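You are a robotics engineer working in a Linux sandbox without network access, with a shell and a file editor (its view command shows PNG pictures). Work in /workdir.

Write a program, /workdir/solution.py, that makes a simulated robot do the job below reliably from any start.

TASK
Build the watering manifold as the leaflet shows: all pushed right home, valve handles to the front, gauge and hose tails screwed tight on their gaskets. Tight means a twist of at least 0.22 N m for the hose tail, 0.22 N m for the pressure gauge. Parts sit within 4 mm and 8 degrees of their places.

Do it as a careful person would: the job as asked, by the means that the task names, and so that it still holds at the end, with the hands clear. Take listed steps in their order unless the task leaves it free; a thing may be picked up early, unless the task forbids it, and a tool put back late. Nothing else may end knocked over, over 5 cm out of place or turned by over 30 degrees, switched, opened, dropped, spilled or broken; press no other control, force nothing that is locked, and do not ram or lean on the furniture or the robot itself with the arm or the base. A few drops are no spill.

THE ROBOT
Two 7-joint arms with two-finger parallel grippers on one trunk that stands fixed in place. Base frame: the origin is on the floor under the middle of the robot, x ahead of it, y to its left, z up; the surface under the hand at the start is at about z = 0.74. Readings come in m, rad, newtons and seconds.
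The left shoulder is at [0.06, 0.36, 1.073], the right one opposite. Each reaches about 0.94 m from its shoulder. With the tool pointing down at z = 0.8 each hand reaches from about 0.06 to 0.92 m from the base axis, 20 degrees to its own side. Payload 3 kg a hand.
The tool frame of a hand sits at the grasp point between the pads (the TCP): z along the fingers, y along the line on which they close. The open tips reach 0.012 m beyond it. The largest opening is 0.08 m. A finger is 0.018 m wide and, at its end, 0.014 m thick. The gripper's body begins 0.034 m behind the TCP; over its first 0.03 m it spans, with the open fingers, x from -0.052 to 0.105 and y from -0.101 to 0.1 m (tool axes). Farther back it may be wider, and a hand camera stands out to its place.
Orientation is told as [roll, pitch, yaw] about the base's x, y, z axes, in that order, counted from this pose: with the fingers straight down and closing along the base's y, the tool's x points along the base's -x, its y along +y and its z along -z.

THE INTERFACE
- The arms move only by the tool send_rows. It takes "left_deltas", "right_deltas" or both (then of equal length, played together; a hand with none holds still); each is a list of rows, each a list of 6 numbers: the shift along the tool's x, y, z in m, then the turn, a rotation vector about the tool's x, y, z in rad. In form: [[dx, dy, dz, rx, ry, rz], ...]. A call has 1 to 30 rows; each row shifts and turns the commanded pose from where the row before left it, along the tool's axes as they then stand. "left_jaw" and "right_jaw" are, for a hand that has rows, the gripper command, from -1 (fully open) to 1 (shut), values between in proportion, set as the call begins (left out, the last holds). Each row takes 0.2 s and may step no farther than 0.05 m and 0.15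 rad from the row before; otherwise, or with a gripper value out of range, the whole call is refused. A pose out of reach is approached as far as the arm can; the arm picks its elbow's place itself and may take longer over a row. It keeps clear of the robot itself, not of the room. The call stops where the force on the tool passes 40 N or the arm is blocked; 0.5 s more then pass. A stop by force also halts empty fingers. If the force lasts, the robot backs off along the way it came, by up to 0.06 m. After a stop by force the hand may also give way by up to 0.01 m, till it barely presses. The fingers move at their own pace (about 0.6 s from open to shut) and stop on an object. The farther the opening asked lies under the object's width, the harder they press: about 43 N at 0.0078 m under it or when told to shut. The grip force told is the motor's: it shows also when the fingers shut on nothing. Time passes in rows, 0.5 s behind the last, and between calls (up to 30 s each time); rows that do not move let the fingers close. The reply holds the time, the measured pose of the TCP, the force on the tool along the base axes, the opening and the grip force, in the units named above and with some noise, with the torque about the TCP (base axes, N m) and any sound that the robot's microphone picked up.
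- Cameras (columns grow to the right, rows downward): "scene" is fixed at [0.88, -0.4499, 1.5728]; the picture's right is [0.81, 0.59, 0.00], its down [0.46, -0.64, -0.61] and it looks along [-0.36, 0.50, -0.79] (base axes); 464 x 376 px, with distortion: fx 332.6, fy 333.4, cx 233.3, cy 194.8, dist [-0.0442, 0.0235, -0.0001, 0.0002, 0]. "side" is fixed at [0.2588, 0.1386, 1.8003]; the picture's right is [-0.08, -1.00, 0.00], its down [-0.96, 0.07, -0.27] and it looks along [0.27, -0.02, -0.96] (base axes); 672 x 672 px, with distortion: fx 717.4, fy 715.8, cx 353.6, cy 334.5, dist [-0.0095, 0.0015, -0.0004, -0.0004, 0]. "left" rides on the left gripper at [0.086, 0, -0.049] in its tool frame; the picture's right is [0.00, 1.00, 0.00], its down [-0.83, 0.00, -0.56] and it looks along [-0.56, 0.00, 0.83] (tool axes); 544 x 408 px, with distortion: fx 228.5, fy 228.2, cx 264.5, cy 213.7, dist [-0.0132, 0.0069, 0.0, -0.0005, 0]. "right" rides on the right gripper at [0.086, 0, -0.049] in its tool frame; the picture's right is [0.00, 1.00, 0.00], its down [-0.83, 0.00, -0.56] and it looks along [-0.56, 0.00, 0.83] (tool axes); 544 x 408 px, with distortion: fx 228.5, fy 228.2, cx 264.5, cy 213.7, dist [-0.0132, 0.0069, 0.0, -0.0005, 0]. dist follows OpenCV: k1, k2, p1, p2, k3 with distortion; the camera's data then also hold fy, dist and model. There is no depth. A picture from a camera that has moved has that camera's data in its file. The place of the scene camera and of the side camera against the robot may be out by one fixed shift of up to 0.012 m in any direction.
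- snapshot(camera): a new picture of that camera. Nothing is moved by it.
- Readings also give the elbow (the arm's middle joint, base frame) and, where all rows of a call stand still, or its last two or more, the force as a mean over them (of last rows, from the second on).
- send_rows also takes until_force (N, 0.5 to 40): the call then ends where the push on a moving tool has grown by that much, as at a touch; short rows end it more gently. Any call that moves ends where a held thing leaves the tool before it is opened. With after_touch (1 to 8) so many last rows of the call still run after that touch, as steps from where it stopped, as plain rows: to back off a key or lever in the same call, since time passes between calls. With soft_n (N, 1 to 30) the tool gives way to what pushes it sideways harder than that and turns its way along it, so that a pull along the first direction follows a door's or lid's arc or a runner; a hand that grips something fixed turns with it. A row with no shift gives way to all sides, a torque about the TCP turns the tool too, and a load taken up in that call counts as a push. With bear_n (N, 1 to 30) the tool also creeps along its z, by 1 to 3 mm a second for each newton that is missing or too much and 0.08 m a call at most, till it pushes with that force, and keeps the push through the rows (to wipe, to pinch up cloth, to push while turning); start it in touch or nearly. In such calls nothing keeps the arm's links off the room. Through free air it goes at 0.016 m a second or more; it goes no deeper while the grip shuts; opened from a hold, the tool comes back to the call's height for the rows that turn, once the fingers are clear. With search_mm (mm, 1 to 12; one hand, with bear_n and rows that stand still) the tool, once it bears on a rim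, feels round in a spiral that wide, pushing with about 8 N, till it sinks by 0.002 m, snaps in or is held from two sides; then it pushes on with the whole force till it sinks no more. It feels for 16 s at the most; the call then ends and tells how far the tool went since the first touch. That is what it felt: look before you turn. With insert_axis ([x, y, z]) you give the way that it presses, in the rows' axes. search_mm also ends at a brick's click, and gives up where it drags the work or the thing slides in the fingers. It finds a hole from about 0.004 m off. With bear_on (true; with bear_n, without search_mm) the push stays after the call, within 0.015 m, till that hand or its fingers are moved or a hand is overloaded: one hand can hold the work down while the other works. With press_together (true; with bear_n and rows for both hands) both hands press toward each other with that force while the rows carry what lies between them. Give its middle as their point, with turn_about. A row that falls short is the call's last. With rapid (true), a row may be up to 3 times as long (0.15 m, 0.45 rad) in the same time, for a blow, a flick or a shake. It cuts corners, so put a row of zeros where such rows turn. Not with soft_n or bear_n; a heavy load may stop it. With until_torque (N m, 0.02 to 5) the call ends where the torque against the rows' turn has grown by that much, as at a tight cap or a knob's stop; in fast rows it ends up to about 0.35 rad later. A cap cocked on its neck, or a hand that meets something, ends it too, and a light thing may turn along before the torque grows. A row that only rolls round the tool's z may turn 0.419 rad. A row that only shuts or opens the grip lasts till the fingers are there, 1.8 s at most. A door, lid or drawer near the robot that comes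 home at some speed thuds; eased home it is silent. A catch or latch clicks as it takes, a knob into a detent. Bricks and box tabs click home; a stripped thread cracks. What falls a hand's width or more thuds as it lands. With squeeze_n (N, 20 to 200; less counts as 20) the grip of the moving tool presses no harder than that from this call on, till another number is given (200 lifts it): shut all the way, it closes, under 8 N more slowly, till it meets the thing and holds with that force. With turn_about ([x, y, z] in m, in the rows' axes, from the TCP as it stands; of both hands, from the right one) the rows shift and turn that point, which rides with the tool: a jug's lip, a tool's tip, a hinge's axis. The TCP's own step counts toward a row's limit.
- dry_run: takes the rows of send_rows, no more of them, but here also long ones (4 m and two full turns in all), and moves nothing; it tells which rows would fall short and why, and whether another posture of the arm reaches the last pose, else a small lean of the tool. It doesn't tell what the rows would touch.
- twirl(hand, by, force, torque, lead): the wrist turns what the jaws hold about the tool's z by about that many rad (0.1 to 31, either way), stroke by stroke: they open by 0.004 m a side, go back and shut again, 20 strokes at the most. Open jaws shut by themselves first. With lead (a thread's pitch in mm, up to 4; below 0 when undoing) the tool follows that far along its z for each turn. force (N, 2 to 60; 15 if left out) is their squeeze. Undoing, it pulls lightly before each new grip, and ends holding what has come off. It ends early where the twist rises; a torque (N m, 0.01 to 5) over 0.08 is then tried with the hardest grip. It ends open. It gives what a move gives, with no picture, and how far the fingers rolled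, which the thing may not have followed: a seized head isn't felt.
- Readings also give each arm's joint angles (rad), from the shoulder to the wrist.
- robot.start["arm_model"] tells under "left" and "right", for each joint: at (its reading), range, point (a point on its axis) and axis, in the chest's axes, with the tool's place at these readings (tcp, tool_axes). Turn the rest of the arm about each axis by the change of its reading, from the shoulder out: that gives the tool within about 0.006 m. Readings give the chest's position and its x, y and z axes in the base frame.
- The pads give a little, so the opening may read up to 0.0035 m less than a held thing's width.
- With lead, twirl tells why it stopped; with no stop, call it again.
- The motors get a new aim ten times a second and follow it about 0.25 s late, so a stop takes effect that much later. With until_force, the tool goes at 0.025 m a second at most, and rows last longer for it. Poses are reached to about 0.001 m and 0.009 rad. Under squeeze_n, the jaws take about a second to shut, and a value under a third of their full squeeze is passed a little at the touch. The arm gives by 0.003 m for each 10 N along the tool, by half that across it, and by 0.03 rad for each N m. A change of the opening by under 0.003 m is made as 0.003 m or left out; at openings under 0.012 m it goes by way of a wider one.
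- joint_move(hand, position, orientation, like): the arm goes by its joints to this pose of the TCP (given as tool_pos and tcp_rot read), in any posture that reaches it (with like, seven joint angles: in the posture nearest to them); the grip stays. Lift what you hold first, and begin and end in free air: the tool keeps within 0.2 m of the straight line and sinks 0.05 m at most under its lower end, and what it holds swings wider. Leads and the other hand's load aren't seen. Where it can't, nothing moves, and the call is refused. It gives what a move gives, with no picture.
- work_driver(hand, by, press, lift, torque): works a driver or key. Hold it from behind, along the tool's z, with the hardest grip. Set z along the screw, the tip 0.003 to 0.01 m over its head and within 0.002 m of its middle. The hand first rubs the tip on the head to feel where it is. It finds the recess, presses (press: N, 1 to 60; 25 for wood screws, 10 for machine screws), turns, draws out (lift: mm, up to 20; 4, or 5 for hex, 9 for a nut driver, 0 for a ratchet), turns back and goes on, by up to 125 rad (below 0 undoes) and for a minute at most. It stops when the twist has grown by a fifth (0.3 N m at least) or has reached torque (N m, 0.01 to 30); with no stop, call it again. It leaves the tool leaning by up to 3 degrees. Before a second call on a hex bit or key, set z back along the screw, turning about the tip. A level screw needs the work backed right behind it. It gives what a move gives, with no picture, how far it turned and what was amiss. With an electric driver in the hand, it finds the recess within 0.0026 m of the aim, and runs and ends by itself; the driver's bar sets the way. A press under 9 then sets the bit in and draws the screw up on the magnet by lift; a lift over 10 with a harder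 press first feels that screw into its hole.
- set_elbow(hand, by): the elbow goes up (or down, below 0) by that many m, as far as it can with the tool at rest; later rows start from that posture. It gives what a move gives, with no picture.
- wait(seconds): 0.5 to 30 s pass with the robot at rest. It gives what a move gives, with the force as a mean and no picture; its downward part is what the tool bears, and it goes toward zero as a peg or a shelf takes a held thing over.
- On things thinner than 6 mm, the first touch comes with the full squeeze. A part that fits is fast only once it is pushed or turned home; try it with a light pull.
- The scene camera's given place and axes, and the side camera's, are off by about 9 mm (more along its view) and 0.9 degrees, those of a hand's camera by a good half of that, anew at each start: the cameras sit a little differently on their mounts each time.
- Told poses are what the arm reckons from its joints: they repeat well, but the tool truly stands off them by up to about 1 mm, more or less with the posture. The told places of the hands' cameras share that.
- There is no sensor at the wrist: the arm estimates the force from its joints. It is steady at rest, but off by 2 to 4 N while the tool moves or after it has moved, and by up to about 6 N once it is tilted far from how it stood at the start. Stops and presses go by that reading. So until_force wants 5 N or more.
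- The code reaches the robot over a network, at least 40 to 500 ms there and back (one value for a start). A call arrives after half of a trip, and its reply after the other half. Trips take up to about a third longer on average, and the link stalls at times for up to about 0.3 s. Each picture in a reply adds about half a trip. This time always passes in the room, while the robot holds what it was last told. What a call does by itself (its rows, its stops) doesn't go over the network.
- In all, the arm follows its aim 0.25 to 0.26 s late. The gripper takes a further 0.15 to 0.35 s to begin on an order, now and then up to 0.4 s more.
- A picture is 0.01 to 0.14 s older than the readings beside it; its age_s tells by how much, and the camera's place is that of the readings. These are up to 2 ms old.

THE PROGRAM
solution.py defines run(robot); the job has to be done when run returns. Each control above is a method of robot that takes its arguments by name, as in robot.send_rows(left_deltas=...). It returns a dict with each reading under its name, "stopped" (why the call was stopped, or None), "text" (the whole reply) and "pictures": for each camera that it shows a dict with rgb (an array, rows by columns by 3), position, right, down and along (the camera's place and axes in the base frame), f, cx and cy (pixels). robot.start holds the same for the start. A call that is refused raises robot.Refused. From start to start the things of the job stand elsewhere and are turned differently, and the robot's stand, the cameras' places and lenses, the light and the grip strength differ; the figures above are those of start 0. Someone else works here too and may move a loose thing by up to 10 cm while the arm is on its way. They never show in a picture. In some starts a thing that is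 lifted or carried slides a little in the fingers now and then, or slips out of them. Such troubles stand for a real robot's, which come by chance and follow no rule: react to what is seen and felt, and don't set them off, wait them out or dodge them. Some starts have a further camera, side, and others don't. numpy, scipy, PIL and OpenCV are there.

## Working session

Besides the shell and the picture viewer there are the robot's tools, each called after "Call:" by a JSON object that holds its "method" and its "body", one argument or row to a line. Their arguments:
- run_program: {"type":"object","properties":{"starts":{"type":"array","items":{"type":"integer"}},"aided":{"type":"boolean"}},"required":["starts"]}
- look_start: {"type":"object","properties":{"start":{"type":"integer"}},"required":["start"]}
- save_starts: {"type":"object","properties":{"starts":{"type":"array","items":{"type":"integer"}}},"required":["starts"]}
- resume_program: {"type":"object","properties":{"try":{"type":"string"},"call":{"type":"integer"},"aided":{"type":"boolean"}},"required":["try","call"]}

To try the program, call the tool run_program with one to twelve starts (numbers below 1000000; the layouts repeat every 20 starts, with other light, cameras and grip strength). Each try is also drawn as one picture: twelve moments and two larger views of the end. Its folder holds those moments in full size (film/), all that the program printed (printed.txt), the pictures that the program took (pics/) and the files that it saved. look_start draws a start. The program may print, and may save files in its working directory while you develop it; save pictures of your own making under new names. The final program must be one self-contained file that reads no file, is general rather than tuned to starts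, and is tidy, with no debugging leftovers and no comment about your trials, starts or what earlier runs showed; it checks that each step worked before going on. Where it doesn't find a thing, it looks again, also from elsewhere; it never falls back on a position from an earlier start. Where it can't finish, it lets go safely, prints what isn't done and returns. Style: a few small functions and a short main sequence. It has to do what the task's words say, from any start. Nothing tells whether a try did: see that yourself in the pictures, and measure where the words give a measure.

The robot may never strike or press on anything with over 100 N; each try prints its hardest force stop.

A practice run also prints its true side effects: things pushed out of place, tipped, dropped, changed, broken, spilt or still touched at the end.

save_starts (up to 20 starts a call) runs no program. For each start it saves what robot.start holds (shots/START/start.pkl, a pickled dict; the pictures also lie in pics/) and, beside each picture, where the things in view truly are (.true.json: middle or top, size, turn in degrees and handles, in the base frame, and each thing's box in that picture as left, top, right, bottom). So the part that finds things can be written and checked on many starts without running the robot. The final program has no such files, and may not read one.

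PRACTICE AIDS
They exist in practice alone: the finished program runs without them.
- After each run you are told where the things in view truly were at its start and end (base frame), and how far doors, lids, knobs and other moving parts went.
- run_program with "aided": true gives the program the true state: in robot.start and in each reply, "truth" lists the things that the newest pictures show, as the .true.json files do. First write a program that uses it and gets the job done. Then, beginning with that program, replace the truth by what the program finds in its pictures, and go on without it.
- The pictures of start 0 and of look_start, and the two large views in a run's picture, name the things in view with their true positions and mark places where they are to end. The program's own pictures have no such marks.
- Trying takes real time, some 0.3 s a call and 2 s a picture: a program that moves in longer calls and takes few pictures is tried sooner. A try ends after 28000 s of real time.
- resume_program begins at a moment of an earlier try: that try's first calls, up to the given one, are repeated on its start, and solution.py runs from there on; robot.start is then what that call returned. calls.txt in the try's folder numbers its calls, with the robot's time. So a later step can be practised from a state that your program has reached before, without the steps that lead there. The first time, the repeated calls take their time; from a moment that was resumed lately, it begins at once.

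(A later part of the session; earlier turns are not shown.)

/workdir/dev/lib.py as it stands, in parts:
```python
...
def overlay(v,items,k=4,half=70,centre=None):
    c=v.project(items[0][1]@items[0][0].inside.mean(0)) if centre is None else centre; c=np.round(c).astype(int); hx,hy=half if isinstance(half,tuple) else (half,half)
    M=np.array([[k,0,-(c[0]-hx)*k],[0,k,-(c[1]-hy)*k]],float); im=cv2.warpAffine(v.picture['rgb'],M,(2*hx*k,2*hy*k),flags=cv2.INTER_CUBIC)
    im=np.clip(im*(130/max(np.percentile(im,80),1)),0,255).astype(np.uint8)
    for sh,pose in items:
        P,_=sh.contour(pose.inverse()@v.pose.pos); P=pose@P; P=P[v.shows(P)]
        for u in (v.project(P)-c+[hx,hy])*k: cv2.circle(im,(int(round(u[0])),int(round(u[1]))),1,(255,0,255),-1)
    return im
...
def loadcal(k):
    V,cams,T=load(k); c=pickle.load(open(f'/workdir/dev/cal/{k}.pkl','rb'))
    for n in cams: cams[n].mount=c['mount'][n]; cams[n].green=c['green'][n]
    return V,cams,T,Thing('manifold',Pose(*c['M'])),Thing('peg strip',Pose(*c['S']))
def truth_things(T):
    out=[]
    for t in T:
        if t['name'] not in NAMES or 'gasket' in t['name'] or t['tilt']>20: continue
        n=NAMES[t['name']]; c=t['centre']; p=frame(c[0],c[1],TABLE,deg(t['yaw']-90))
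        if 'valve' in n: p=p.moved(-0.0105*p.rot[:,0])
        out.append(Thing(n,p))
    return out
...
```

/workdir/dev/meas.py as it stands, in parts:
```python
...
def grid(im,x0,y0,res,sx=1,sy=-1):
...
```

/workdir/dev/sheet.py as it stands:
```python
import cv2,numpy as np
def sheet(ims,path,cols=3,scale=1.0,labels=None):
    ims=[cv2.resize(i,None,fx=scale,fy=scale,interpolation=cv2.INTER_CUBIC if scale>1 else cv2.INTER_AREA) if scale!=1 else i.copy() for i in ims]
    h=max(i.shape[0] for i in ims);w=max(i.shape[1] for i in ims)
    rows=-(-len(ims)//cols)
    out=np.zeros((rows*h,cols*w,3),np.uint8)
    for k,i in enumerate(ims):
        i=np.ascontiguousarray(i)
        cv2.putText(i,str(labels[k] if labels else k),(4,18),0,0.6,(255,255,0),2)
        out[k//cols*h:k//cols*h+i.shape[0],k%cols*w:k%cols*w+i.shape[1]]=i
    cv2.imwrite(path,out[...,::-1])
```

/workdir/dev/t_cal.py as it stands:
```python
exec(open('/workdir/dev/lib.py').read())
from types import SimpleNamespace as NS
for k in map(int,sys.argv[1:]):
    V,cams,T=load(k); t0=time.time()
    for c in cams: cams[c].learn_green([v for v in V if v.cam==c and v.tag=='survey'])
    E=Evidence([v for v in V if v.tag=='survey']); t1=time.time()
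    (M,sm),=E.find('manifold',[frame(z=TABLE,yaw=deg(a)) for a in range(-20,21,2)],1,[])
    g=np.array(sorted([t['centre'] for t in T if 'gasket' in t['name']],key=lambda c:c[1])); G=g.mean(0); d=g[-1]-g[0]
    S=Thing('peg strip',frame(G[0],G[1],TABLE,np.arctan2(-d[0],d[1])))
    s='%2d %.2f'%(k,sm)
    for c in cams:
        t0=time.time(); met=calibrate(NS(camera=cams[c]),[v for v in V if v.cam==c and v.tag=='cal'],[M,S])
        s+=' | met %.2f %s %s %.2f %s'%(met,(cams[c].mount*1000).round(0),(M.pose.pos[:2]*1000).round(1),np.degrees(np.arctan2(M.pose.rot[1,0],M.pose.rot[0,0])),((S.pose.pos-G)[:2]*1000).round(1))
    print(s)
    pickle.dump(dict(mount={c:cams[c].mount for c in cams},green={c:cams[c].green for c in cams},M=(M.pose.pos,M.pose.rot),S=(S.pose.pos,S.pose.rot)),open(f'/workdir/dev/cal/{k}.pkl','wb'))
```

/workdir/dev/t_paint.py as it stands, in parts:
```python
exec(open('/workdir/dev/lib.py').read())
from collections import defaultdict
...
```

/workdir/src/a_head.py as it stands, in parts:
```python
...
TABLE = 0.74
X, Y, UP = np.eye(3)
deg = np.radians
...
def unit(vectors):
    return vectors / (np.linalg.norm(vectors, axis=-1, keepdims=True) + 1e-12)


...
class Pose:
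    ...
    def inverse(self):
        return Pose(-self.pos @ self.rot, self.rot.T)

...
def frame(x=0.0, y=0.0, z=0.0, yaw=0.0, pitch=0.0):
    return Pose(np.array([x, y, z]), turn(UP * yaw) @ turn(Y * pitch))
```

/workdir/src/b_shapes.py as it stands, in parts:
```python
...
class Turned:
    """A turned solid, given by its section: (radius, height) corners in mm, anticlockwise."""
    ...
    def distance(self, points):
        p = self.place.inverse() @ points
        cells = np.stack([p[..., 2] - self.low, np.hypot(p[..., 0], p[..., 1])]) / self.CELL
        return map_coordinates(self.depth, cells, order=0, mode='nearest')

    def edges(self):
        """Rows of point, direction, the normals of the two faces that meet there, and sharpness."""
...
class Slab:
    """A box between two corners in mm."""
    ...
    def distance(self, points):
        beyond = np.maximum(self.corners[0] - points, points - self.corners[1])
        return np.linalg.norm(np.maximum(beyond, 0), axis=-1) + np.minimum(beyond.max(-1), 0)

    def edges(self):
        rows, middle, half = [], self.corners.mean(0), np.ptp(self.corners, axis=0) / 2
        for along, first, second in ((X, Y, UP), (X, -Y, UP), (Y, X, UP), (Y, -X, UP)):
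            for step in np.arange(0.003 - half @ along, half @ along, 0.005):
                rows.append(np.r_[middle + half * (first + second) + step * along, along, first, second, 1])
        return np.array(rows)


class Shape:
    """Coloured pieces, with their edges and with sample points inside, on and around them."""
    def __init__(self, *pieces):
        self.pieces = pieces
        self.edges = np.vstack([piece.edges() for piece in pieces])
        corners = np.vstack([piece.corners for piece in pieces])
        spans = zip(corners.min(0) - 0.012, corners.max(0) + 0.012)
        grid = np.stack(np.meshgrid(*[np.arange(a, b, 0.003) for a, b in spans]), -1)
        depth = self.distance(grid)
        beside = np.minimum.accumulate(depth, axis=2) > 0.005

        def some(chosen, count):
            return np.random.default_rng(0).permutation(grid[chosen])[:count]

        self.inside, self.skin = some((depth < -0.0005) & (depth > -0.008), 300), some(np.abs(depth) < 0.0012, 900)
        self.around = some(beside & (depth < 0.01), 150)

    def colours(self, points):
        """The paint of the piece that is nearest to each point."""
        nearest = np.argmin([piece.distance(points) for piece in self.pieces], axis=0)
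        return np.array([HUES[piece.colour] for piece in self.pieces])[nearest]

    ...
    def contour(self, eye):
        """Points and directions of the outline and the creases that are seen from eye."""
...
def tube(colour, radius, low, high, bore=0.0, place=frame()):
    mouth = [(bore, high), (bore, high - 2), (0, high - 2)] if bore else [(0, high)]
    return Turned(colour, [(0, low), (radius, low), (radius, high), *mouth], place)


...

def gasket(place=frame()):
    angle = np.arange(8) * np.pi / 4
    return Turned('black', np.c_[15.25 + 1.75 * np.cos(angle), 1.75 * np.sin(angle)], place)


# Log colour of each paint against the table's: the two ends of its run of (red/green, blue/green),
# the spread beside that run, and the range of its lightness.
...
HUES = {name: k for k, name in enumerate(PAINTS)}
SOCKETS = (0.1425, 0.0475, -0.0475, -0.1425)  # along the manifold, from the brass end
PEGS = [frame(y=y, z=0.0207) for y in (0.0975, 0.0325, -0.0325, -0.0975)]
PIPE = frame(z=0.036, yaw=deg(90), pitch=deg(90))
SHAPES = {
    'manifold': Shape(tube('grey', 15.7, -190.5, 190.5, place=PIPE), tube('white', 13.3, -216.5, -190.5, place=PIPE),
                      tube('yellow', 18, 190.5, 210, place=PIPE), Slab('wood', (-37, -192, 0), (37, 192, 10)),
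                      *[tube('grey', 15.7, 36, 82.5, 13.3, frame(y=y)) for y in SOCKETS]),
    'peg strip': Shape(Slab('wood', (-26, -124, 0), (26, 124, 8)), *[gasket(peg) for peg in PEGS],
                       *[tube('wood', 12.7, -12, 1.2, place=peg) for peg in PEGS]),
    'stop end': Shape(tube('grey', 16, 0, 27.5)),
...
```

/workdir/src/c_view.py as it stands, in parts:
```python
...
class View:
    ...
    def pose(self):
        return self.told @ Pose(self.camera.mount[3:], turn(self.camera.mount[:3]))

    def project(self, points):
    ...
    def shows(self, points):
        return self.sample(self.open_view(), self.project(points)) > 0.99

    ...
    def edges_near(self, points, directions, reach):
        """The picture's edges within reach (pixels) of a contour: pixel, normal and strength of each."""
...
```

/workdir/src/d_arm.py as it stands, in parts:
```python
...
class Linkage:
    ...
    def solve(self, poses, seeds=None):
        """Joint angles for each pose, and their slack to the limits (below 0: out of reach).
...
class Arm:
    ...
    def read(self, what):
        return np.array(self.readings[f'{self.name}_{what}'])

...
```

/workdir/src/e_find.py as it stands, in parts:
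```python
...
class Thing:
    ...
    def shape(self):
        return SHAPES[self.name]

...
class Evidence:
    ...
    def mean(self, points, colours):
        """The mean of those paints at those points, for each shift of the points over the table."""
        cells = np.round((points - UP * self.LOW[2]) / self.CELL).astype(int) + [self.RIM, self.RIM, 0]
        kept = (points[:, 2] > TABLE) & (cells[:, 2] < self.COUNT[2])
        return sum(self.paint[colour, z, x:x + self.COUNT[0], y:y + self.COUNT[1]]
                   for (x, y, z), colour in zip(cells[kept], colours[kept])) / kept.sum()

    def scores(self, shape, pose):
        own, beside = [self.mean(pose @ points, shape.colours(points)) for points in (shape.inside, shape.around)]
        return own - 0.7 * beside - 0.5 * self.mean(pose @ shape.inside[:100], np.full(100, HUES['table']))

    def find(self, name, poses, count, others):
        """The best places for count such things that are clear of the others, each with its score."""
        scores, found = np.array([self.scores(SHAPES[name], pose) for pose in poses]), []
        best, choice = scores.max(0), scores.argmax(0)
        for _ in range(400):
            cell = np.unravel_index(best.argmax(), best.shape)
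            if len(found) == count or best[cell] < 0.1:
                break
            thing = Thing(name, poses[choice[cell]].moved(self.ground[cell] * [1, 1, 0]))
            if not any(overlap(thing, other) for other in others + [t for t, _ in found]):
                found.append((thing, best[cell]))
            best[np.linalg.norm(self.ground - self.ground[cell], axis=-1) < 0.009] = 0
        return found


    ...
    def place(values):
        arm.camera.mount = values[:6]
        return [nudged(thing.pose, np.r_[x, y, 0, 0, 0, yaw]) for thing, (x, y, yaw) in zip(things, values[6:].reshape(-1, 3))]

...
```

View /workdir/v/a.png

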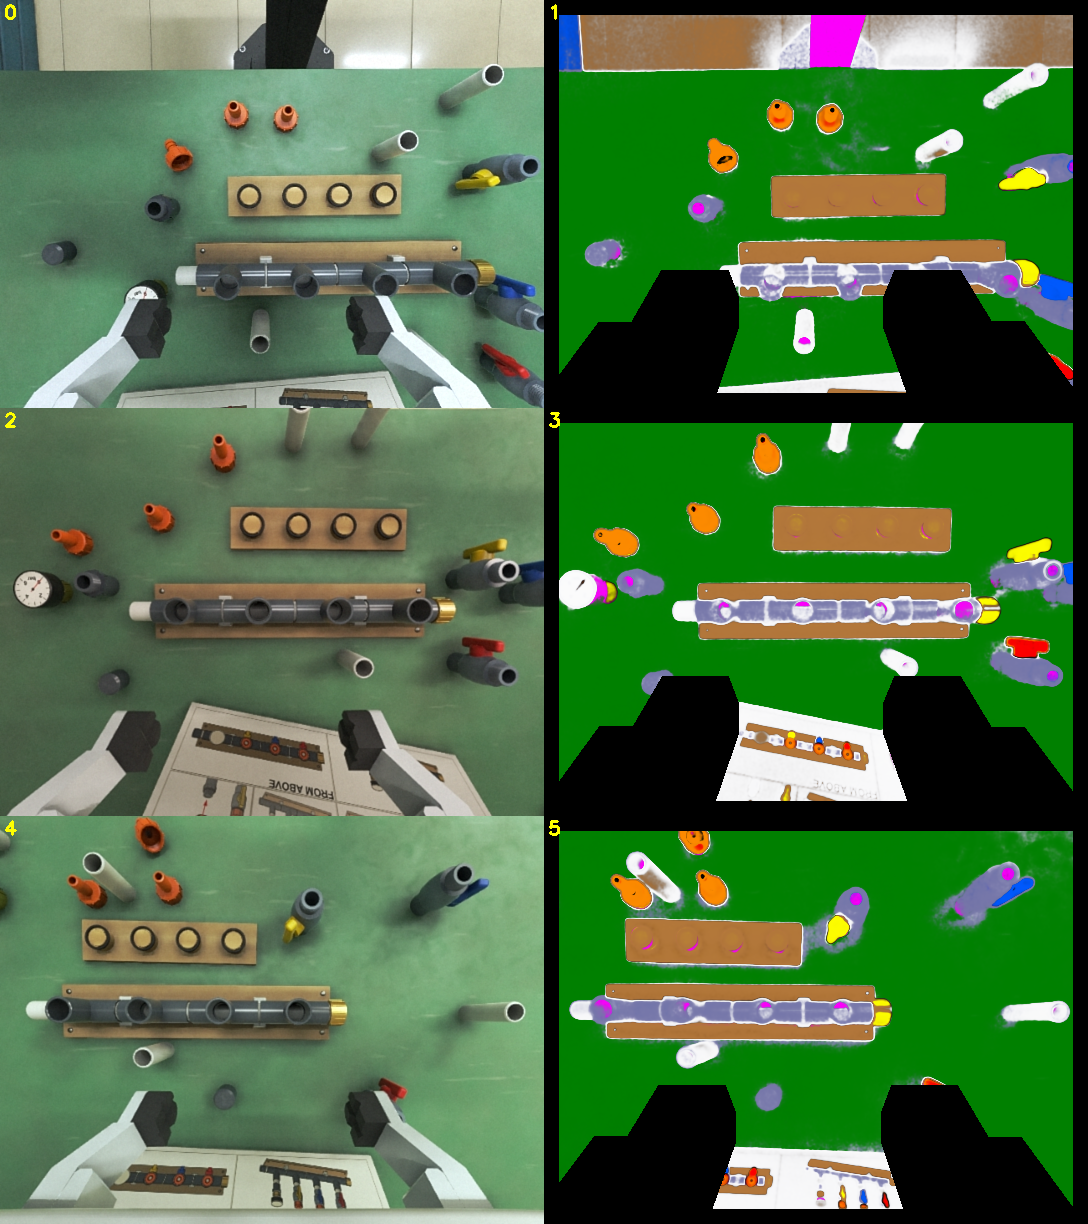

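```bash
cd /workdir; python - <<'E'
s=open('dev/t_cal.py').read()
s=s.replace("    S=Thing('peg strip',frame(G[0],G[1],TABLE,np.arctan2(-d[0],d[1])))\n    s='%2d %.2f'%(k,sm)","    (S,ss),=E.find('peg strip',[frame(z=TABLE,yaw=deg(a)) for a in range(-90,90,4)],1,[M])\n    s='%2d %.2f %.2f %s %s'%(k,sm,ss,(M.pose.pos[:2]*1000).round(),((S.pose.pos-G)[:2]*1000).round())")
open('dev/t_cal.py','w').write(s)
E
cat > dev/par.sh <<'E'
#!/bin/bash
export OMP_NUM_THREADS=1 OPENBLAS_NUM_THREADS=1; cd /workdir
python $1 0 1 2 3 4 5 6 7 8 9 > /tmp/a.txt 2>&1 &  python $1 10 11 12 13 14 15 16 17 18 19 > /tmp/b.txt 2>&1; wait; cat /tmp/a.txt /tmp/b.txt
E
chmod +x dev/par.sh; dev/par.sh dev/t_cal.py
```

```text
 0 0.42 0.59 [616.  96.] [ -1. -15.] | met 0.55 [-1.  0.  6.  0.  3.  4.] [618.3  99.2] -0.16 [-0.3 -0.4] | met 0.56 [  4.   6.   2.   5.  -3. -12.] [618.1 100.7] 0.07 [-0.3  0.4]
 1 0.43 0.64 [668. 148.] [2. 2.] | met 0.57 [-0. -1. -7.  5. -1. -2.] [667.9 150.5] 0.06 [-0.5  1.1] | met 0.55 [-1. -8. 12. -2. -4.  5.] [669.2 149.3] -0.51 [1.1 1.1]
 2 0.39 0.64 [568. -48.] [-1.  4.] | met 0.55 [ 6. -7. -5.  0.  5.  1.] [568.1 -49.4] 0.14 [-0.3  1. ] | met 0.55 [ 4. -0.  7. -5. -2.  0.] [568.7 -50.8] -0.16 [ 0.2 -0.3]
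 3 0.44 0.67 [668.  48.] [4. 2.] | met 0.55 [-9.  1.  2.  5. -3. -4.] [667.9  49.4] -0.15 [-0.9  0.1] | met 0.53 [ 9.  6. -2.  1. -1. -5.] [666.9  49.2] 0.19 [-1.6 -0.6]
 4 0.36 0.62 [616. 100.] [-4.  6.] | met 0.55 [-7. -9.  4.  4.  3.  8.] [617.7  99.9] -0.13 [-0.4  0.9] | met 0.54 [-0.  2. -9. -2. -1. -0.] [619.5 100. ] 0.11 [0.8 0.2]
 5 0.41 0.66 [520.   4.] [3. 1.] | met 0.60 [-0. -8.  1.  5. -2. -9.] [518.2   0.7] -0.05 [0.2 1.2] | met 0.58 [-4.  1.  4.  4.  0. -6.] [518.5  -0.4] -0.31 [0.6 0.3]
 6 0.35 0.66 [612.   8.] [-7.  4.] | met 0.50 [-10.  -8.  -2.   0.  -2.  -1.] [619.2  -0.5] -0.18 [-3.2  1.9] | met 0.54 [-2.  2.  8. -5.  7. -8.] [618.3  -0. ] -0.25 [-0.2  1. ]
 7 0.45 0.65 [564.   0.] [-4. -3.] | met 0.56 [-3.  1. -1.  2.  4. -8.] [568.1  -0.2] -0.11 [-0.7  0. ] | met 0.53 [-4.  3. -1. -0. -1.  3.] [568.3   1. ] -0.11 [-0.3  1.1]
 8 0.32 0.59 [516. 156.] [-1. 13.] | met 0.52 [ 1.  6.  5. -1. -3. -2.] [517.8 150.4] -0.12 [-2.9  1.6] | met 0.55 [-5.  8.  3.  6.  5. -3.] [517.9 149.7] 0.36 [-1.4 -1.1]
 9 0.37 0.64 [668.   0.] [-2.  7.] | met 0.55 [-7.  1. -2.  1.  1.  3.] [668.   -0.2] -0.09 [-0.3  0.8] | met 0.56 [ 1.  5.  2.  1. -4.  7.] [668.5   1.2] 0.25 [-0.  1.]
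10 0.35 0.61 [568. -72.] [  1. -14.] | met 0.33 [  2.   5. -18.  -3.   3.  11.] [567.1 -76.9] 1.20 [ 2.4 -2.4] | met 0.34 [-30.  17.  -6.   3. -10.   6.] [566.4 -79.5] 0.52 [ 0.5 -1.4]
11 0.44 0.66 [620. 104.] [ 2. 10.] | met 0.54 [ 3. -1.  4. -3. -0.  1.] [618.1 100.4] -0.29 [-0.7  0.9] | met 0.56 [-3. -7.  6. -0.  0. -7.] [618.9  98.2] -0.24 [ 0.2 -1.5]
12 0.39 0.64 [668.  -4.] [-2.  4.] | met 0.54 [-1. -0.  1.  3.  2.  1.] [668.5   0.2] -0.07 [0.1 0.4] | met 0.58 [-3.  9.  9.  2. -4. -3.] [668.3  -0.8] -0.02 [-0.3 -0.7]
13 0.42 0.68 [572.  52.] [ 6. -3.] | met 0.56 [-1. -2.  3.  5. -7. -1.] [568.1  50.1] -0.15 [-0.3  0.6] | met 0.55 [-3.  1.  7.  4. -5. -6.] [568.   49.5] -0.09 [ 0.1 -0.4]
14 0.44 0.65 [572.  -4.] [2. 4.] | met 0.55 [-2.  1. -1.  2. -3.  9.] [567.8   0.4] 0.32 [-0.4  0.3] | met 0.53 [-2.  4.  6.  3. -2.  1.] [568.5   0.9] -0.02 [0.5 1.6]
15 0.39 0.64 [516.  48.] [-2.  5.] | met 0.54 [-3. -1.  3.  2.  2.  3.] [518.5  50.1] -0.02 [0.  0.4] | met 0.53 [ 0. -5. -2. -5. -0. -2.] [518.3  49.3] 0.18 [-0.3 -1.1]
16 0.39 0.62 [620. 152.] [1. 6.] | met 0.56 [-10.  -5.   8.   2.  -3.   5.] [618.3 150.2] -0.09 [-0.2  0.5] | met 0.55 [ 7.  7.  0. -2. -0.  1.] [619.7 149.1] -0.27 [ 1.1 -0.6]
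17 0.46 0.69 [572.  52.] [2. 3.] | met 0.56 [ 0.  2.  1.  3. -1. -3.] [568.1  49.7] 0.04 [-0.9 -0.4] | met 0.55 [12.  1. -5. -3.  1.  6.] [568.6  50.6] 0.12 [-0.4  0.3]
18 0.41 0.66 [568.   4.] [-2.  8.] | met 0.55 [ 3. -4.  9.  1.  1. -9.] [568.4   0.5] 0.09 [-0.   0.4] | met 0.54 [ -6.   1.   1.   2.  -0. -12.] [566.9   0.9] 0.14 [-1.4  0.5]
19 0.39 0.66 [520. 152.] [2. 2.] | met 0.57 [ -4.  -6.   6.   1.  -4. -13.] [517.6 148.4] -0.16 [-0.8 -1.3] | met 0.55 [-7.  4.  8.  0. -2. -1.] [518.6 150.6] 0.15 [-0.2  0.5]
```

```bash
cd /workdir; python - <<'E'
s=open('src/b_shapes.py').read()
s=s.replace('''        self.inside, self.skin = some((depth < -0.0005) & (depth > -0.008), 300), some(np.abs(depth) < 0.0012, 900)
        self.around = some(beside & (depth < 0.01), 150)
''','''        inner, hues = (depth < -0.0005) & (depth > -0.008), self.colours(grid)
        self.inside = np.vstack([some(inner & (hues == hue), 90) for hue in np.unique(hues[inner])])
        self.around, self.skin = some(beside & (depth < 0.01), 150), some(np.abs(depth) < 0.0012, 900)
''')
open('src/b_shapes.py','w').write(s)
s=open('src/e_find.py').read()
s=s.replace("self.mean(pose @ shape.inside[:100], np.full(100, HUES['table']))","self.mean(pose @ shape.inside, np.full(len(shape.inside), HUES['table']))")
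open('src/e_find.py','w').write(s)
E
cat >> dev/lib.py <<'E'
def edge_stats(samples,reach=2.5):
    """samples: (view, shape, pose). Prints for each circle/side of the model how far the picture's edge lies off, in mm."""
    from collections import defaultdict
    D=defaultdict(list)
    for v,sh,pose in samples:
        P,Dr=sh.contour(pose.inverse()@v.pose.pos); ok=v.shows(pose@P); P,Dr=P[ok],Dr[ok]
        if len(P)<5: continue
        f,n,w=v.edges_near(pose@P,Dr@pose.rot.T,reach); u=v.project(pose@P); miss=((f-u)*n).sum(1)
        pc=np.argmin([np.abs(p.distance(P))+1*(np.min(np.linalg.norm(p.edges()[None,:,:3]-P[:,None],axis=-1),1)>1e-6) for p in sh.pieces],0)
        for j in set(pc):
            m=pc==j; p=sh.pieces[j]
            if isinstance(p,Slab):
                er=np.where(np.abs(Dr[m][:,:1])>0.5,np.sign(P[m][:,1:2])*Y,np.sign(P[m][:,:1])*X); ez=np.tile(UP,(m.sum(),1)); keys=[('slab','end' if abs(d[0])>0.5 else 'side%+d'%np.sign(q[0])) for d,q in zip(Dr[m],P[m])]
            else:
                L=p.place.inverse()@P[m]; er=unit(L*[1,1,0])@p.place.rot.T; ez=np.tile(p.place.axis,(m.sum(),1)); side=np.abs(Dr[m]@p.place.axis)>0.1
                keys=[(p.colour,'side' if s else 'ring',round(np.hypot(*l[:2])*1000,1 if not s else 0),round(l[2]*1000,1) if not s else round(l[2]*1000/(6 if sh is not SHAPES['manifold'] else 40))*(6 if sh is not SHAPES['manifold'] else 40)) for l,s in zip(L,side)]
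            J=[((v.project(pose@(P[m]+e*0.001))-u[m])*n[m]).sum(1) for e in(er,ez)]
            for k,a,b,c,d in zip(keys,J[0],J[1],miss[m],w[m]): D[k].append((a,b,c,d))
    for k in sorted(D,key=lambda k:(k[0],k[-1],k[1])):
        a=np.array(D[k]); w=a[:,3].copy(); x=np.zeros(2); A=a[:,:2] if k[1] == 'ring' or k[0]=='slab' else a[:,:2]*[1,0]
        for _ in range(6):
            ww=w/(1+((A@x-a[:,2])/0.7)**2); x=np.linalg.solve(A.T@(A*ww[:,None])+0.5*np.eye(2),A.T@(ww*a[:,2]))
        print('  %-40s n %5d strength %.2f hit %.2f  dr %+.2f dz %+.2f'%(' '.join(map(str,k)),len(a),w.mean(),np.mean(w*(np.abs(A@x-a[:,2])<0.8)),*x))
E
python - <<'E'
exec(open('/workdir/dev/lib.py').read())
A=[];B=[]
for k in (0,2,3,5,7,12,13,15):
    V,cams,T,M,S=loadcal(k)
    for v in V:
        if v.tag=='cal': A.append((v,M.shape,M.pose)); B.append((v,S.shape,S.pose))
edge_stats(A,4); print(); edge_stats(B,3)
E
```

```text
Traceback (most recent call last):
  File "<stdin>", line 1, in <module>
  File "<string>", line 4, in <module>
  File "/workdir/src/b_shapes.py", line 147, in <module>
    'gasket': Shape(gasket()),
              ~~~~~^^^^^^^^^^
  File "/workdir/src/b_shapes.py", line 79, in __init__
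    self.inside = np.vstack([some(inner & (hues == hue), 90) for hue in np.unique(hues[inner])])
                  ~~~~~~~~~^^^^^^^^^^^^^^^^^^^^^^^^^^^^^^^^^^^^^^^^^^^^^^^^^^^^^^^^^^^^^^^^^^^^^
ValueError: need at least one array to concatenate
```

```bash
cd /workdir; python - <<'E'
s=open('src/b_shapes.py').read()
s=s.replace('''        depth = self.distance(grid)
''','''        grid += np.random.default_rng(0).uniform(-0.0015, 0.0015, grid.shape)
        depth = self.distance(grid)
''')
open('src/b_shapes.py','w').write(s)
E
cat > /tmp/e.py <<'E'
exec(open('/workdir/dev/lib.py').read())
A=[];B=[]
for k in (0,2,3,5,7,12,13,15):
    V,cams,T,M,S=loadcal(k)
    for v in V:
        if v.tag=='cal': A.append((v,M.shape,M.pose)); B.append((v,S.shape,S.pose))
edge_stats(A,3); print(); edge_stats(B,3)
E
python /tmp/e.py
```

```text
  grey side 16.0 -200                      n   299 strength 0.96 hit 0.73  dr -0.21 dz +0.00
  grey ring 15.7 -190.5                    n   899 strength 0.87 hit 0.54  dr -0.47 dz +1.21
  grey side 16.0 -160                      n  1113 strength 0.89 hit 0.50  dr -0.05 dz +0.00
  grey side 16.0 -120                      n  1655 strength 0.93 hit 0.68  dr +0.06 dz +0.00
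  grey side 16.0 -80                       n  1661 strength 0.90 hit 0.66  dr -0.08 dz +0.00
  grey side 16.0 -40                       n  1447 strength 0.85 hit 0.53  dr -0.07 dz +0.00
  grey side 16.0 0                         n  2057 strength 0.92 hit 0.68  dr -0.06 dz +0.00
  grey ring 15.7 36.0                      n   830 strength 0.68 hit 0.43  dr -0.36 dz -2.37
  grey side 16.0 40                        n  4358 strength 0.85 hit 0.49  dr -0.09 dz +0.00
  grey side 16.0 80                        n  5175 strength 0.91 hit 0.57  dr +0.03 dz +0.00
  grey ring 15.7 82.5                      n  7899 strength 0.94 hit 0.57  dr +0.09 dz -0.14
  grey ring 13.3 82.5                      n  7956 strength 0.98 hit 0.54  dr -0.23 dz +0.37
  grey side 16.0 120                       n  1688 strength 0.97 hit 0.62  dr +0.23 dz +0.00
  grey side 16.0 160                       n   954 strength 0.96 hit 0.60  dr +0.39 dz +0.00
  grey ring 15.7 190.5                     n   764 strength 0.94 hit 0.34  dr +0.71 dz -0.79
  grey side 16.0 200                       n   336 strength 0.96 hit 0.56  dr +0.47 dz +0.00
  slab end                                 n   939 strength 0.38 hit 0.11  dr +1.59 dz -1.79
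  slab side+1                              n  2336 strength 0.59 hit 0.26  dr +4.20 dz -8.32
  slab side-1                              n  6037 strength 0.76 hit 0.68  dr +2.94 dz +1.03
  white ring 13.3 -216.5                   n   837 strength 0.98 hit 0.72  dr -0.53 dz +0.34
  white side 13.0 -200                     n   687 strength 0.94 hit 0.74  dr -0.25 dz +0.00
  yellow ring 18.0 190.5                   n  1023 strength 0.94 hit 0.56  dr -0.64 dz +0.19
  yellow side 18.0 200                     n   584 strength 0.96 hit 0.50  dr -0.21 dz +0.00
  yellow ring 18.0 210.0                   n   770 strength 0.99 hit 0.67  dr -0.86 dz +0.85

  black ring 14.0 -1.2                     n  2037 strength 1.00 hit 0.78  dr -1.58 dz +1.97
  black ring 16.5 -1.2                     n  1175 strength 0.97 hit 0.68  dr +1.12 dz +0.78
  black ring 17.0 0.0                      n  6683 strength 0.98 hit 0.65  dr +0.60 dz -0.36
  black ring 13.5 0.0                      n  6701 strength 0.98 hit 0.73  dr -1.13 dz +0.83
  black ring 16.5 1.2                      n  2381 strength 1.00 hit 0.78  dr +0.62 dz +0.08
  black ring 14.0 1.2                      n  1273 strength 0.99 hit 0.77  dr -1.62 dz -0.32
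  slab end                                 n  1524 strength 0.35 hit 0.14  dr -2.02 dz +1.67
  slab side+1                              n  3919 strength 0.20 hit 0.08  dr +1.74 dz -5.42
  slab side-1                              n  3913 strength 0.29 hit 0.20  dr +2.50 dz +1.73
  wood ring 12.7 -12.0                     n  3794 strength 0.93 hit 0.28  dr -0.90 dz -1.86
  wood side 13.0 -12                       n   503 strength 0.92 hit 0.45  dr -1.08 dz +0.00
  wood side 13.0 -6                        n  1206 strength 0.98 hit 0.63  dr -0.76 dz +0.00
  wood side 13.0 0                         n   634 strength 1.00 hit 0.75  dr -0.37 dz +0.00
  wood ring 12.7 1.2                       n 10240 strength 1.00 hit 0.76  dr -0.35 dz -0.28
```

```bash
cd /workdir; python - <<'E'
s=open('src/b_shapes.py').read()
s=s.replace("Slab('wood', (-37, -192, 0), (37, 192, 10))","Slab('wood', (-40, -195, 0), (40, 195, 12))").replace("Slab('wood', (-26, -124, 0), (26, 124, 8))","Slab('wood', (-30, -130, 0), (30, 130, 10))")
open('src/b_shapes.py','w').write(s)
E
python - <<'E'
exec(open('/workdir/dev/lib.py').read())
V,cams,T,M,S=loadcal(12)
C=[v for v in V if v.tag=='cal' and v.cam=='right']
it=[(M.shape,M.pose),(S.shape,S.pose)]
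ims=[overlay(v,it,k=5,half=(50,42),centre=v.project(p)) for v,p in((C[0],M.pose@[0,-0.18,0.04]),(C[0],S.pose@[0,-0.1,0.015]),(C[0],M.pose@[0,0.19,0.04]),(C[1],S.pose@[0,0.1,0.015]),(C[1],M.pose@[0,-0.14,0.05]),(C[3],M.pose@[0,0.18,0.04]))]
sheet(ims,'v/a.png',3)
E
```

```text
(no output)
```

View /workdir/v/a.png

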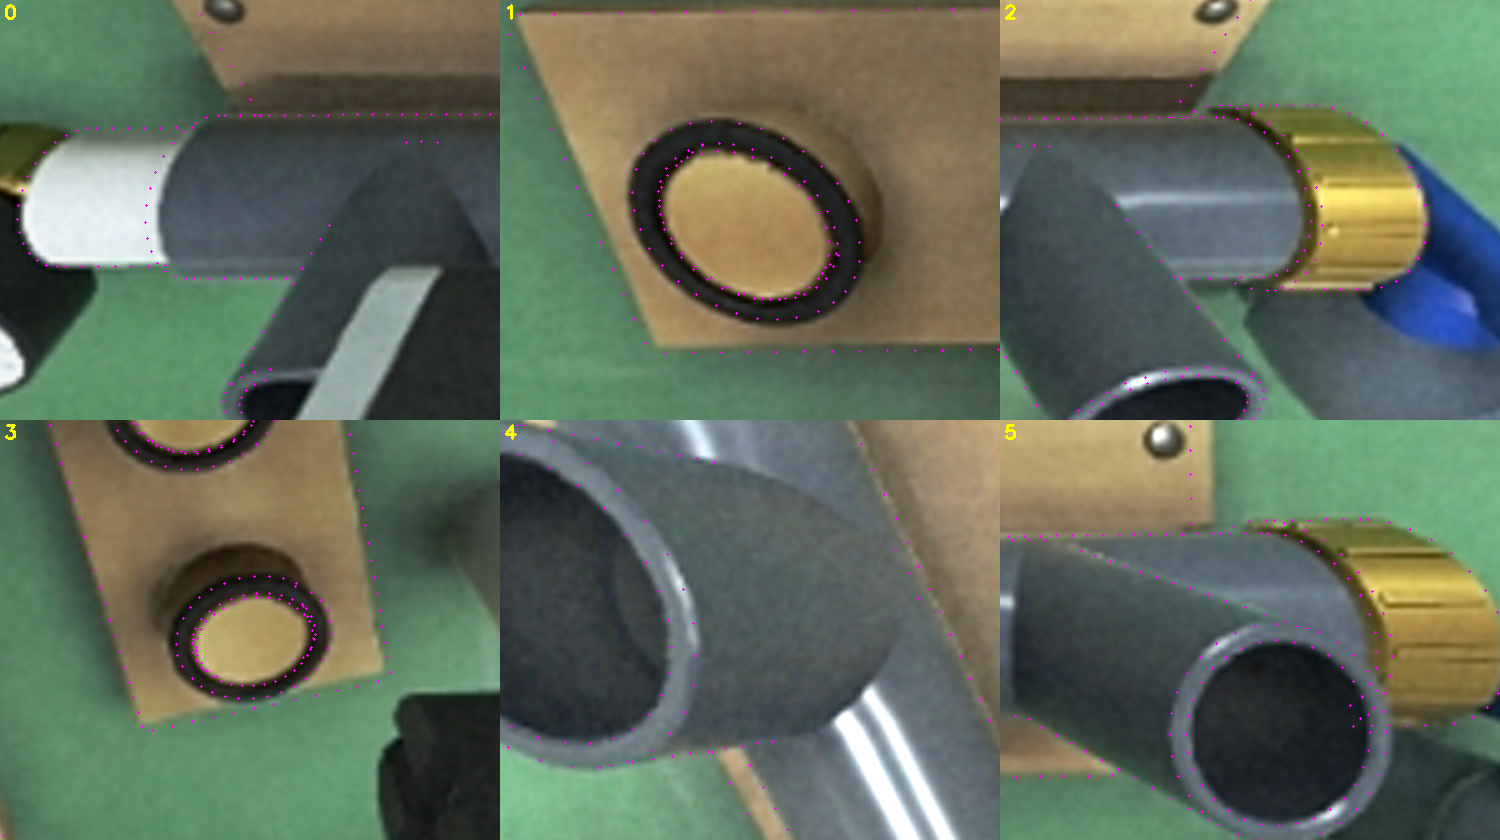

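```bash
cd /workdir; python - <<'E'
s=open('src/b_shapes.py').read()
s=s.replace("Slab('wood', (-40, -195, 0), (40, 195, 12))","Slab('wood', (-40, -200, 0), (40, 200, 12))").replace("Slab('wood', (-30, -130, 0), (30, 130, 10))","Slab('wood', (-29, -129, 0), (29, 129, 10))")
s=s.replace("*[tube('wood', 12.7, -12, 1.2, place=peg) for peg in PEGS]","*[tube('wood', r, -11, top, place=peg) for peg in PEGS for r, top in ((12.3, 1), (16, -1.8))]")
s=s.replace("15.25 + 1.75 * np.cos(angle), 1.75 * np.sin(angle)","15.1 + 2.3 * np.cos(angle), 2.0 * np.sin(angle)")
s=s.replace("tube('grey', 15.7, -190.5, 190.5, place=PIPE), tube('white', 13.3, -216.5, -190.5, place=PIPE)","tube('grey', 15.7, -189.5, 190, place=PIPE), tube('white', 13, -216, -189.5, place=PIPE)").replace("tube('yellow', 18, 190.5, 210, place=PIPE)","tube('yellow', 17.6, 190, 210.5, place=PIPE)").replace("82.5, 13.3, frame","82.5, 13.1, frame")
open('src/b_shapes.py','w').write(s)
E
dev/par.sh dev/t_cal.py | cut -c1-200; python /tmp/e.py | grep -v side.16
```

```text
 0 0.53 0.33 [616.  96.] [-1. -3.] | met 0.83 [ 1.  2.  8. -0.  4.  4.] [618.2  99. ] -0.31 [ 0.1 -0.6] | met 0.80 [  4.   7.  -3.   4.  -3. -12.] [617.8 101. ] 0.33 [-0.1  0.1]
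 1 0.48 0.41 [672. 148.] [ 2. -2.] | met 0.84 [ 1. -0. -6.  5. -1. -2.] [667.8 150.4] 0.00 [-0.2  0.5] | met 0.81 [ 1. -7.  8. -2. -4.  5.] [669.3 149.6] -0.23 [1.4 0.3]
 2 0.54 0.41 [568. -48.] [-1.  4.] | met 0.81 [ 8. -6. -2.  0.  5.  1.] [567.9 -49.7] -0.01 [-0.1  0.6] | met 0.80 [ 4. -2.  8. -4. -2.  0.] [568.5 -50.9] -0.25 [ 0.6 -0.4]
 3 0.50 0.42 [668.  48.] [-0. -2.] | met 0.81 [-8.  2.  2.  5. -3. -4.] [667.8  49.5] -0.13 [-0.6  0.2] | met 0.79 [10.  3. -0.  1. -1. -4.] [666.8  49.1] 0.03 [-1.3 -0.7]
 4 0.50 0.35 [616. 100.] [-4.  2.] | met 0.81 [-6. -9.  5.  3.  3.  8.] [617.6  99.8] -0.20 [-0.1  0.4] | met 0.82 [ -1.   3. -10.  -2.  -1.  -0.] [619.5 100.1] 0.19 [1.5 0. ]
 5 0.53 0.39 [520.   0.] [-201.  190.] | met 0.84 [ 2. -7. -0.  5. -2. -9.] [518.2   0.9] 0.01 [-203.1  201.3] | met 0.71 [-4.  0.  7.  4.  0. -6.] [518.5  -0.6] -0.43 [-199.   201.9]
 6 0.53 0.36 [612.   4.] [-7.  4.] | met 0.84 [-10.  -6.  -3.  -0.  -2.  -0.] [618.9  -0.4] -0.07 [ 1.1 -0.2] | met 0.85 [-1.  3.  4. -5.  7. -8.] [618.    0.3] -0.05 [0.1 0.3]
 7 0.48 0.41 [564.   0.] [-4.  1.] | met 0.83 [-2.  5. -5.  1.  4. -8.] [567.7   0.1] 0.10 [-0.4 -0.2] | met 0.79 [-4.  3. -3. -0. -1.  4.] [567.9   1.2] 0.01 [-0.2  0.9]
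 8 0.53 0.39 [516. 148.] [-209.  -63.] | met 0.72 [ 1.  7.  2. -1. -2. -2.] [517.6 150.6] 0.05 [-201.7  -67.9] | met 0.72 [-5.  8.  4.  6.  5. -3.] [517.8 149.7] 0.27 [-211.5  -73.3]
 9 0.46 0.39 [668.   0.] [-2. -1.] | met 0.83 [-6.  2. -4.  1.  1.  3.] [668.  -0.] 0.01 [0.1 0.1] | met 0.81 [ 1.  4.  2.  1. -4.  7.] [668.5   1.2] 0.24 [0.5 0.8]
10 0.45 0.32 [568. -64.] [1. 1.] | met 0.77 [-4. -4.  2. -1.  1.  6.] [567.7 -50.7] -0.16 [-0.2  0.3] | met 0.77 [-2.  9.  0.  6. -5. -1.] [568. -51.] 0.09 [ 0.  -0.9]
11 0.59 0.43 [616. 104.] [2. 2.] | met 0.77 [ 4.  2. -5. -4.  0.  2.] [617.7 101.1] 0.24 [-0.6  0.3] | met 0.82 [-2. -5.  3. -0.  0. -7.] [618.7  98.6] -0.01 [ 0.6 -1.7]
12 0.49 0.41 [668.   0.] [-2. -3.] | met 0.78 [ 0.  1. -0.  3.  3.  2.] [668.1   0.3] 0.00 [0.4 0.3] | met 0.83 [-3.  9. 11.  3. -4. -3.] [668.1  -0.9] -0.10 [ 0.3 -0.8]
13 0.56 0.42 [572.  48.] [ 6. -7.] | met 0.82 [ 0. -1. -0.  5. -6. -1.] [568.   50.4] 0.00 [0.1 0.3] | met 0.79 [-2.  2.  7.  3. -5. -6.] [567.9  49.6] -0.07 [ 0.2 -0.5]
14 0.48 0.41 [572.   0.] [-2. -4.] | met 0.79 [-0.  2.  1.  2. -3.  9.] [567.7   0.2] 0.15 [-0.1  0.3] | met 0.79 [-3.  4. -0.  3. -3.  2.] [567.9   1.4] 0.31 [0.5 1.2]
15 0.51 0.37 [516.  52.] [-2.  1.] | met 0.79 [-2.  1.  2.  1.  2.  3.] [518.3  50.1] 0.03 [0.2 0.2] | met 0.78 [-0. -7.  2. -4. -0. -2.] [517.9  49. ] -0.09 [-0.1 -0.7]
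16 0.57 0.40 [620. 152.] [ 1. -2.] | met 0.81 [-10.  -3.   6.   1.  -3.   5.] [618.2 150.2] 0.02 [0.1 0. ] | met 0.80 [ 7.  6. -0. -2. -0.  1.] [619.4 149.2] -0.25 [ 1.4 -0.7]
17 0.50 0.42 [572.  52.] [2. 7.] | met 0.81 [ 1.  3.  2.  2. -1. -2.] [567.9  49.6] -0.02 [-0.5 -0.2] | met 0.79 [12. -1.  2. -3.  2.  6.] [568.4  50.2] -0.27 [-0.1  0.8]
18 0.54 0.36 [564.   0.] [-2.  4.] | met 0.80 [ 4. -1.  6.  1.  1. -9.] [567.7   0.6] 0.18 [0.2 0.2] | met 0.80 [ -7.  -0.   6.   3.  -1. -12.] [567.    0.4] -0.17 [-1.1  0.5]
19 0.53 0.37 [520. 152.] [-218. -506.] | met 0.81 [ -3.  -6.   6.   1.  -4. -13.] [517.4 148.4] -0.20 [-213.1 -503.1] | met 0.81 [-6.  2. 10.  1. -2. -1.] [518.5 150.4] 0.04 [-213.1 -503.1]
  grey ring 15.7 -189.5                    n   899 strength 0.93 hit 0.62  dr -0.44 dz +0.88
  grey ring 15.7 36.0                      n   829 strength 0.69 hit 0.41  dr -0.54 dz -2.49
  grey ring 15.7 82.5                      n  7889 strength 0.93 hit 0.56  dr +0.09 dz -0.11
  grey ring 13.1 82.5                      n  7955 strength 0.97 hit 0.53  dr -0.08 dz +0.38
  grey ring 15.7 190.0                     n   764 strength 0.94 hit 0.36  dr +0.64 dz -0.89
  slab end                                 n  1005 strength 0.96 hit 0.66  dr -0.40 dz -0.12
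  slab side+1                              n  2549 strength 0.96 hit 0.80  dr -0.49 dz +0.39
  slab side-1                              n  6236 strength 1.00 hit 0.86  dr -0.02 dz -0.63
  white ring 13.0 -216.0                   n   840 strength 0.98 hit 0.69  dr -0.30 dz +0.02
  white side 13.0 -200                     n   686 strength 0.93 hit 0.68  dr -0.01 dz +0.00
  yellow ring 17.6 190.0                   n   991 strength 0.94 hit 0.56  dr -0.38 dz +0.45
  yellow side 18.0 200                     n   579 strength 0.96 hit 0.50  dr +0.04 dz +0.00
  yellow ring 17.6 210.5                   n   771 strength 0.97 hit 0.67  dr -0.52 dz +0.47

  black ring 13.5 -1.4                     n  1441 strength 0.99 hit 0.79  dr -1.03 dz +2.12
  black ring 16.7 -1.4                     n   857 strength 0.89 hit 0.68  dr +0.85 dz +0.82
  black ring 17.4 0.0                      n  6465 strength 0.98 hit 0.70  dr +0.23 dz -0.35
  black ring 12.8 0.0                      n  6512 strength 0.99 hit 0.75  dr -0.46 dz +0.91
  black ring 16.7 1.4                      n  1828 strength 0.98 hit 0.78  dr +0.33 dz -0.12
  black ring 13.5 1.4                      n   944 strength 0.92 hit 0.71  dr -1.22 dz -0.77
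  slab end                                 n  1673 strength 0.98 hit 0.61  dr +0.70 dz -1.85
  slab side+1                              n  3808 strength 0.98 hit 0.86  dr +0.76 dz -1.84
  slab side-1                              n  3606 strength 0.99 hit 0.88  dr +0.98 dz -2.28
  wood ring 16.0 -11.0                     n  3683 strength 0.90 hit 0.51  dr -0.13 dz -1.97
  wood ring 16.0 -1.8                      n   787 strength 0.88 hit 0.67  dr +1.18 dz +0.72
  wood side 12.0 0                         n   570 strength 0.98 hit 0.74  dr +0.03 dz +0.00
  wood ring 12.3 1.0                       n  9144 strength 0.98 hit 0.75  dr +0.05 dz -0.11
```

```bash
cd /workdir; python - <<'E'
s=open('src/b_shapes.py').read()
s=s.replace("Slab('wood', (-29, -129, 0), (29, 129, 10)), *[gasket(peg) for peg in PEGS],","Slab('wood', (-30, -130, 0), (30, 130, 8)),")
s=s.replace("r, -11, top, place=peg) for peg in PEGS for r, top in ((12.3, 1), (16, -1.8))","r, -12.7, top, place=peg) for peg in PEGS for r, top in ((12.3, 1), (16.3, -1.8))")
s=s.replace('''def gasket(place=frame()):
    angle = np.arange(8) * np.pi / 4
    return Turned('black', np.c_[15.1 + 2.3 * np.cos(angle), 2.0 * np.sin(angle)], place)


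''','')
s=s.replace("Shape(gasket())","Shape(Turned('black', [(15 + 2.4 * np.cos(a), 2 * np.sin(a)) for a in np.arange(8) * np.pi / 4]))")
s=s.replace("(-40, -200, 0), (40, 200, 12)","(-40, -199.5, 0), (40, 199.5, 11.7)").replace("-189.5","-189")
open('src/b_shapes.py','w').write(s)
s=open('src/e_find.py').read()
a=s.index("        own, beside ="); b=s.index("    def find(")
s=s[:a]+'''        own, beside = [self.mean(pose @ points, shape.colours(points)) for points in (shape.inside, shape.around)]
        hollow, free = [self.mean(pose @ points, np.full(len(points), HUES['table']))
                        for points in (shape.inside, shape.around)]
        return own - 0.5 * (beside + hollow) + 0.3 * np.minimum(free, 0.4)

'''+s[b:]
open('src/e_find.py','w').write(s)
E
dev/par.sh dev/t_cal.py | cut -c1-200 | awk '{print $1,$2,$3,$4,$5,$6,$7,$8,$9,$10,$11}'; python - <<'E'
exec(open('/workdir/dev/lib.py').read())
ims=[]
for k,names in((12,['stop end','adaptor','hose tail']),(0,['red valve','yellow valve','riser'])):
    V,cams,T,M,S=loadcal(k); th=truth_things(T)
    for n in names:
        t=[t for t in th if t.name==n][0]
        vs=sorted([v for v in V if v.shows(t.pose@t.shape.inside).mean()>0.97 and (k==0 or v.cam=='right')],key=lambda v:np.linalg.norm(v.pose.pos-t.middle))
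        ims+=[overlay(v,[(t.shape,t.pose)],k=(5 if k else 3),half=(39 if k else 65)) for v in vs[:2]]
sheet(ims,'v/a.png',4)
E
```

```text
0 0.64 0.90 [616. 96.] [ -1. -15.] | met 0.78
1 0.61 0.92 [668. 148.] [ 2. -6.] | met 0.80
2 0.65 0.93 [568. -48.] [-1. 0.] | met 0.77 [
3 0.61 0.95 [664. 44.] [-0. -6.] | met 0.78 [-7.
4 0.63 0.91 [616. 100.] [-4. 2.] | met 0.78 [-5.
5 0.62 0.93 [520. -4.] [ 3. -7.] | met 0.83
6 0.65 0.90 [612. 4.] [-7. 4.] | met 0.79 [-8.
7 0.59 0.94 [564. -4.] [-4. -7.] | met 0.78 [-1.
8 0.61 0.83 [520. 148.] [ 3. -7.] | met 0.78
9 0.59 0.91 [668. 0.] [-2. -1.] | met 0.79 [-4.
10 0.58 0.93 [568. -60.] [ 1. -11.] | met 0.73
11 0.70 0.99 [616. 104.] [2. 2.] | met 0.74 [
12 0.63 0.96 [668. -4.] [-2. -7.] | met 0.71 [
13 0.66 0.99 [572. 48.] [ 6. -7.] | met 0.77
14 0.61 0.96 [572. 0.] [ 2. -12.] | met 0.76
15 0.64 0.93 [516. 52.] [-2. 1.] | met 0.74 [-1.
16 0.69 0.94 [620. 152.] [ 1. -14.] | met 0.77
17 0.62 0.96 [572. 52.] [ 2. -5.] | met 0.76
18 0.64 0.93 [564. 0.] [-2. -4.] | met 0.75 [
19 0.64 0.89 [520. 152.] [ 2. -2.] | met 0.77
```

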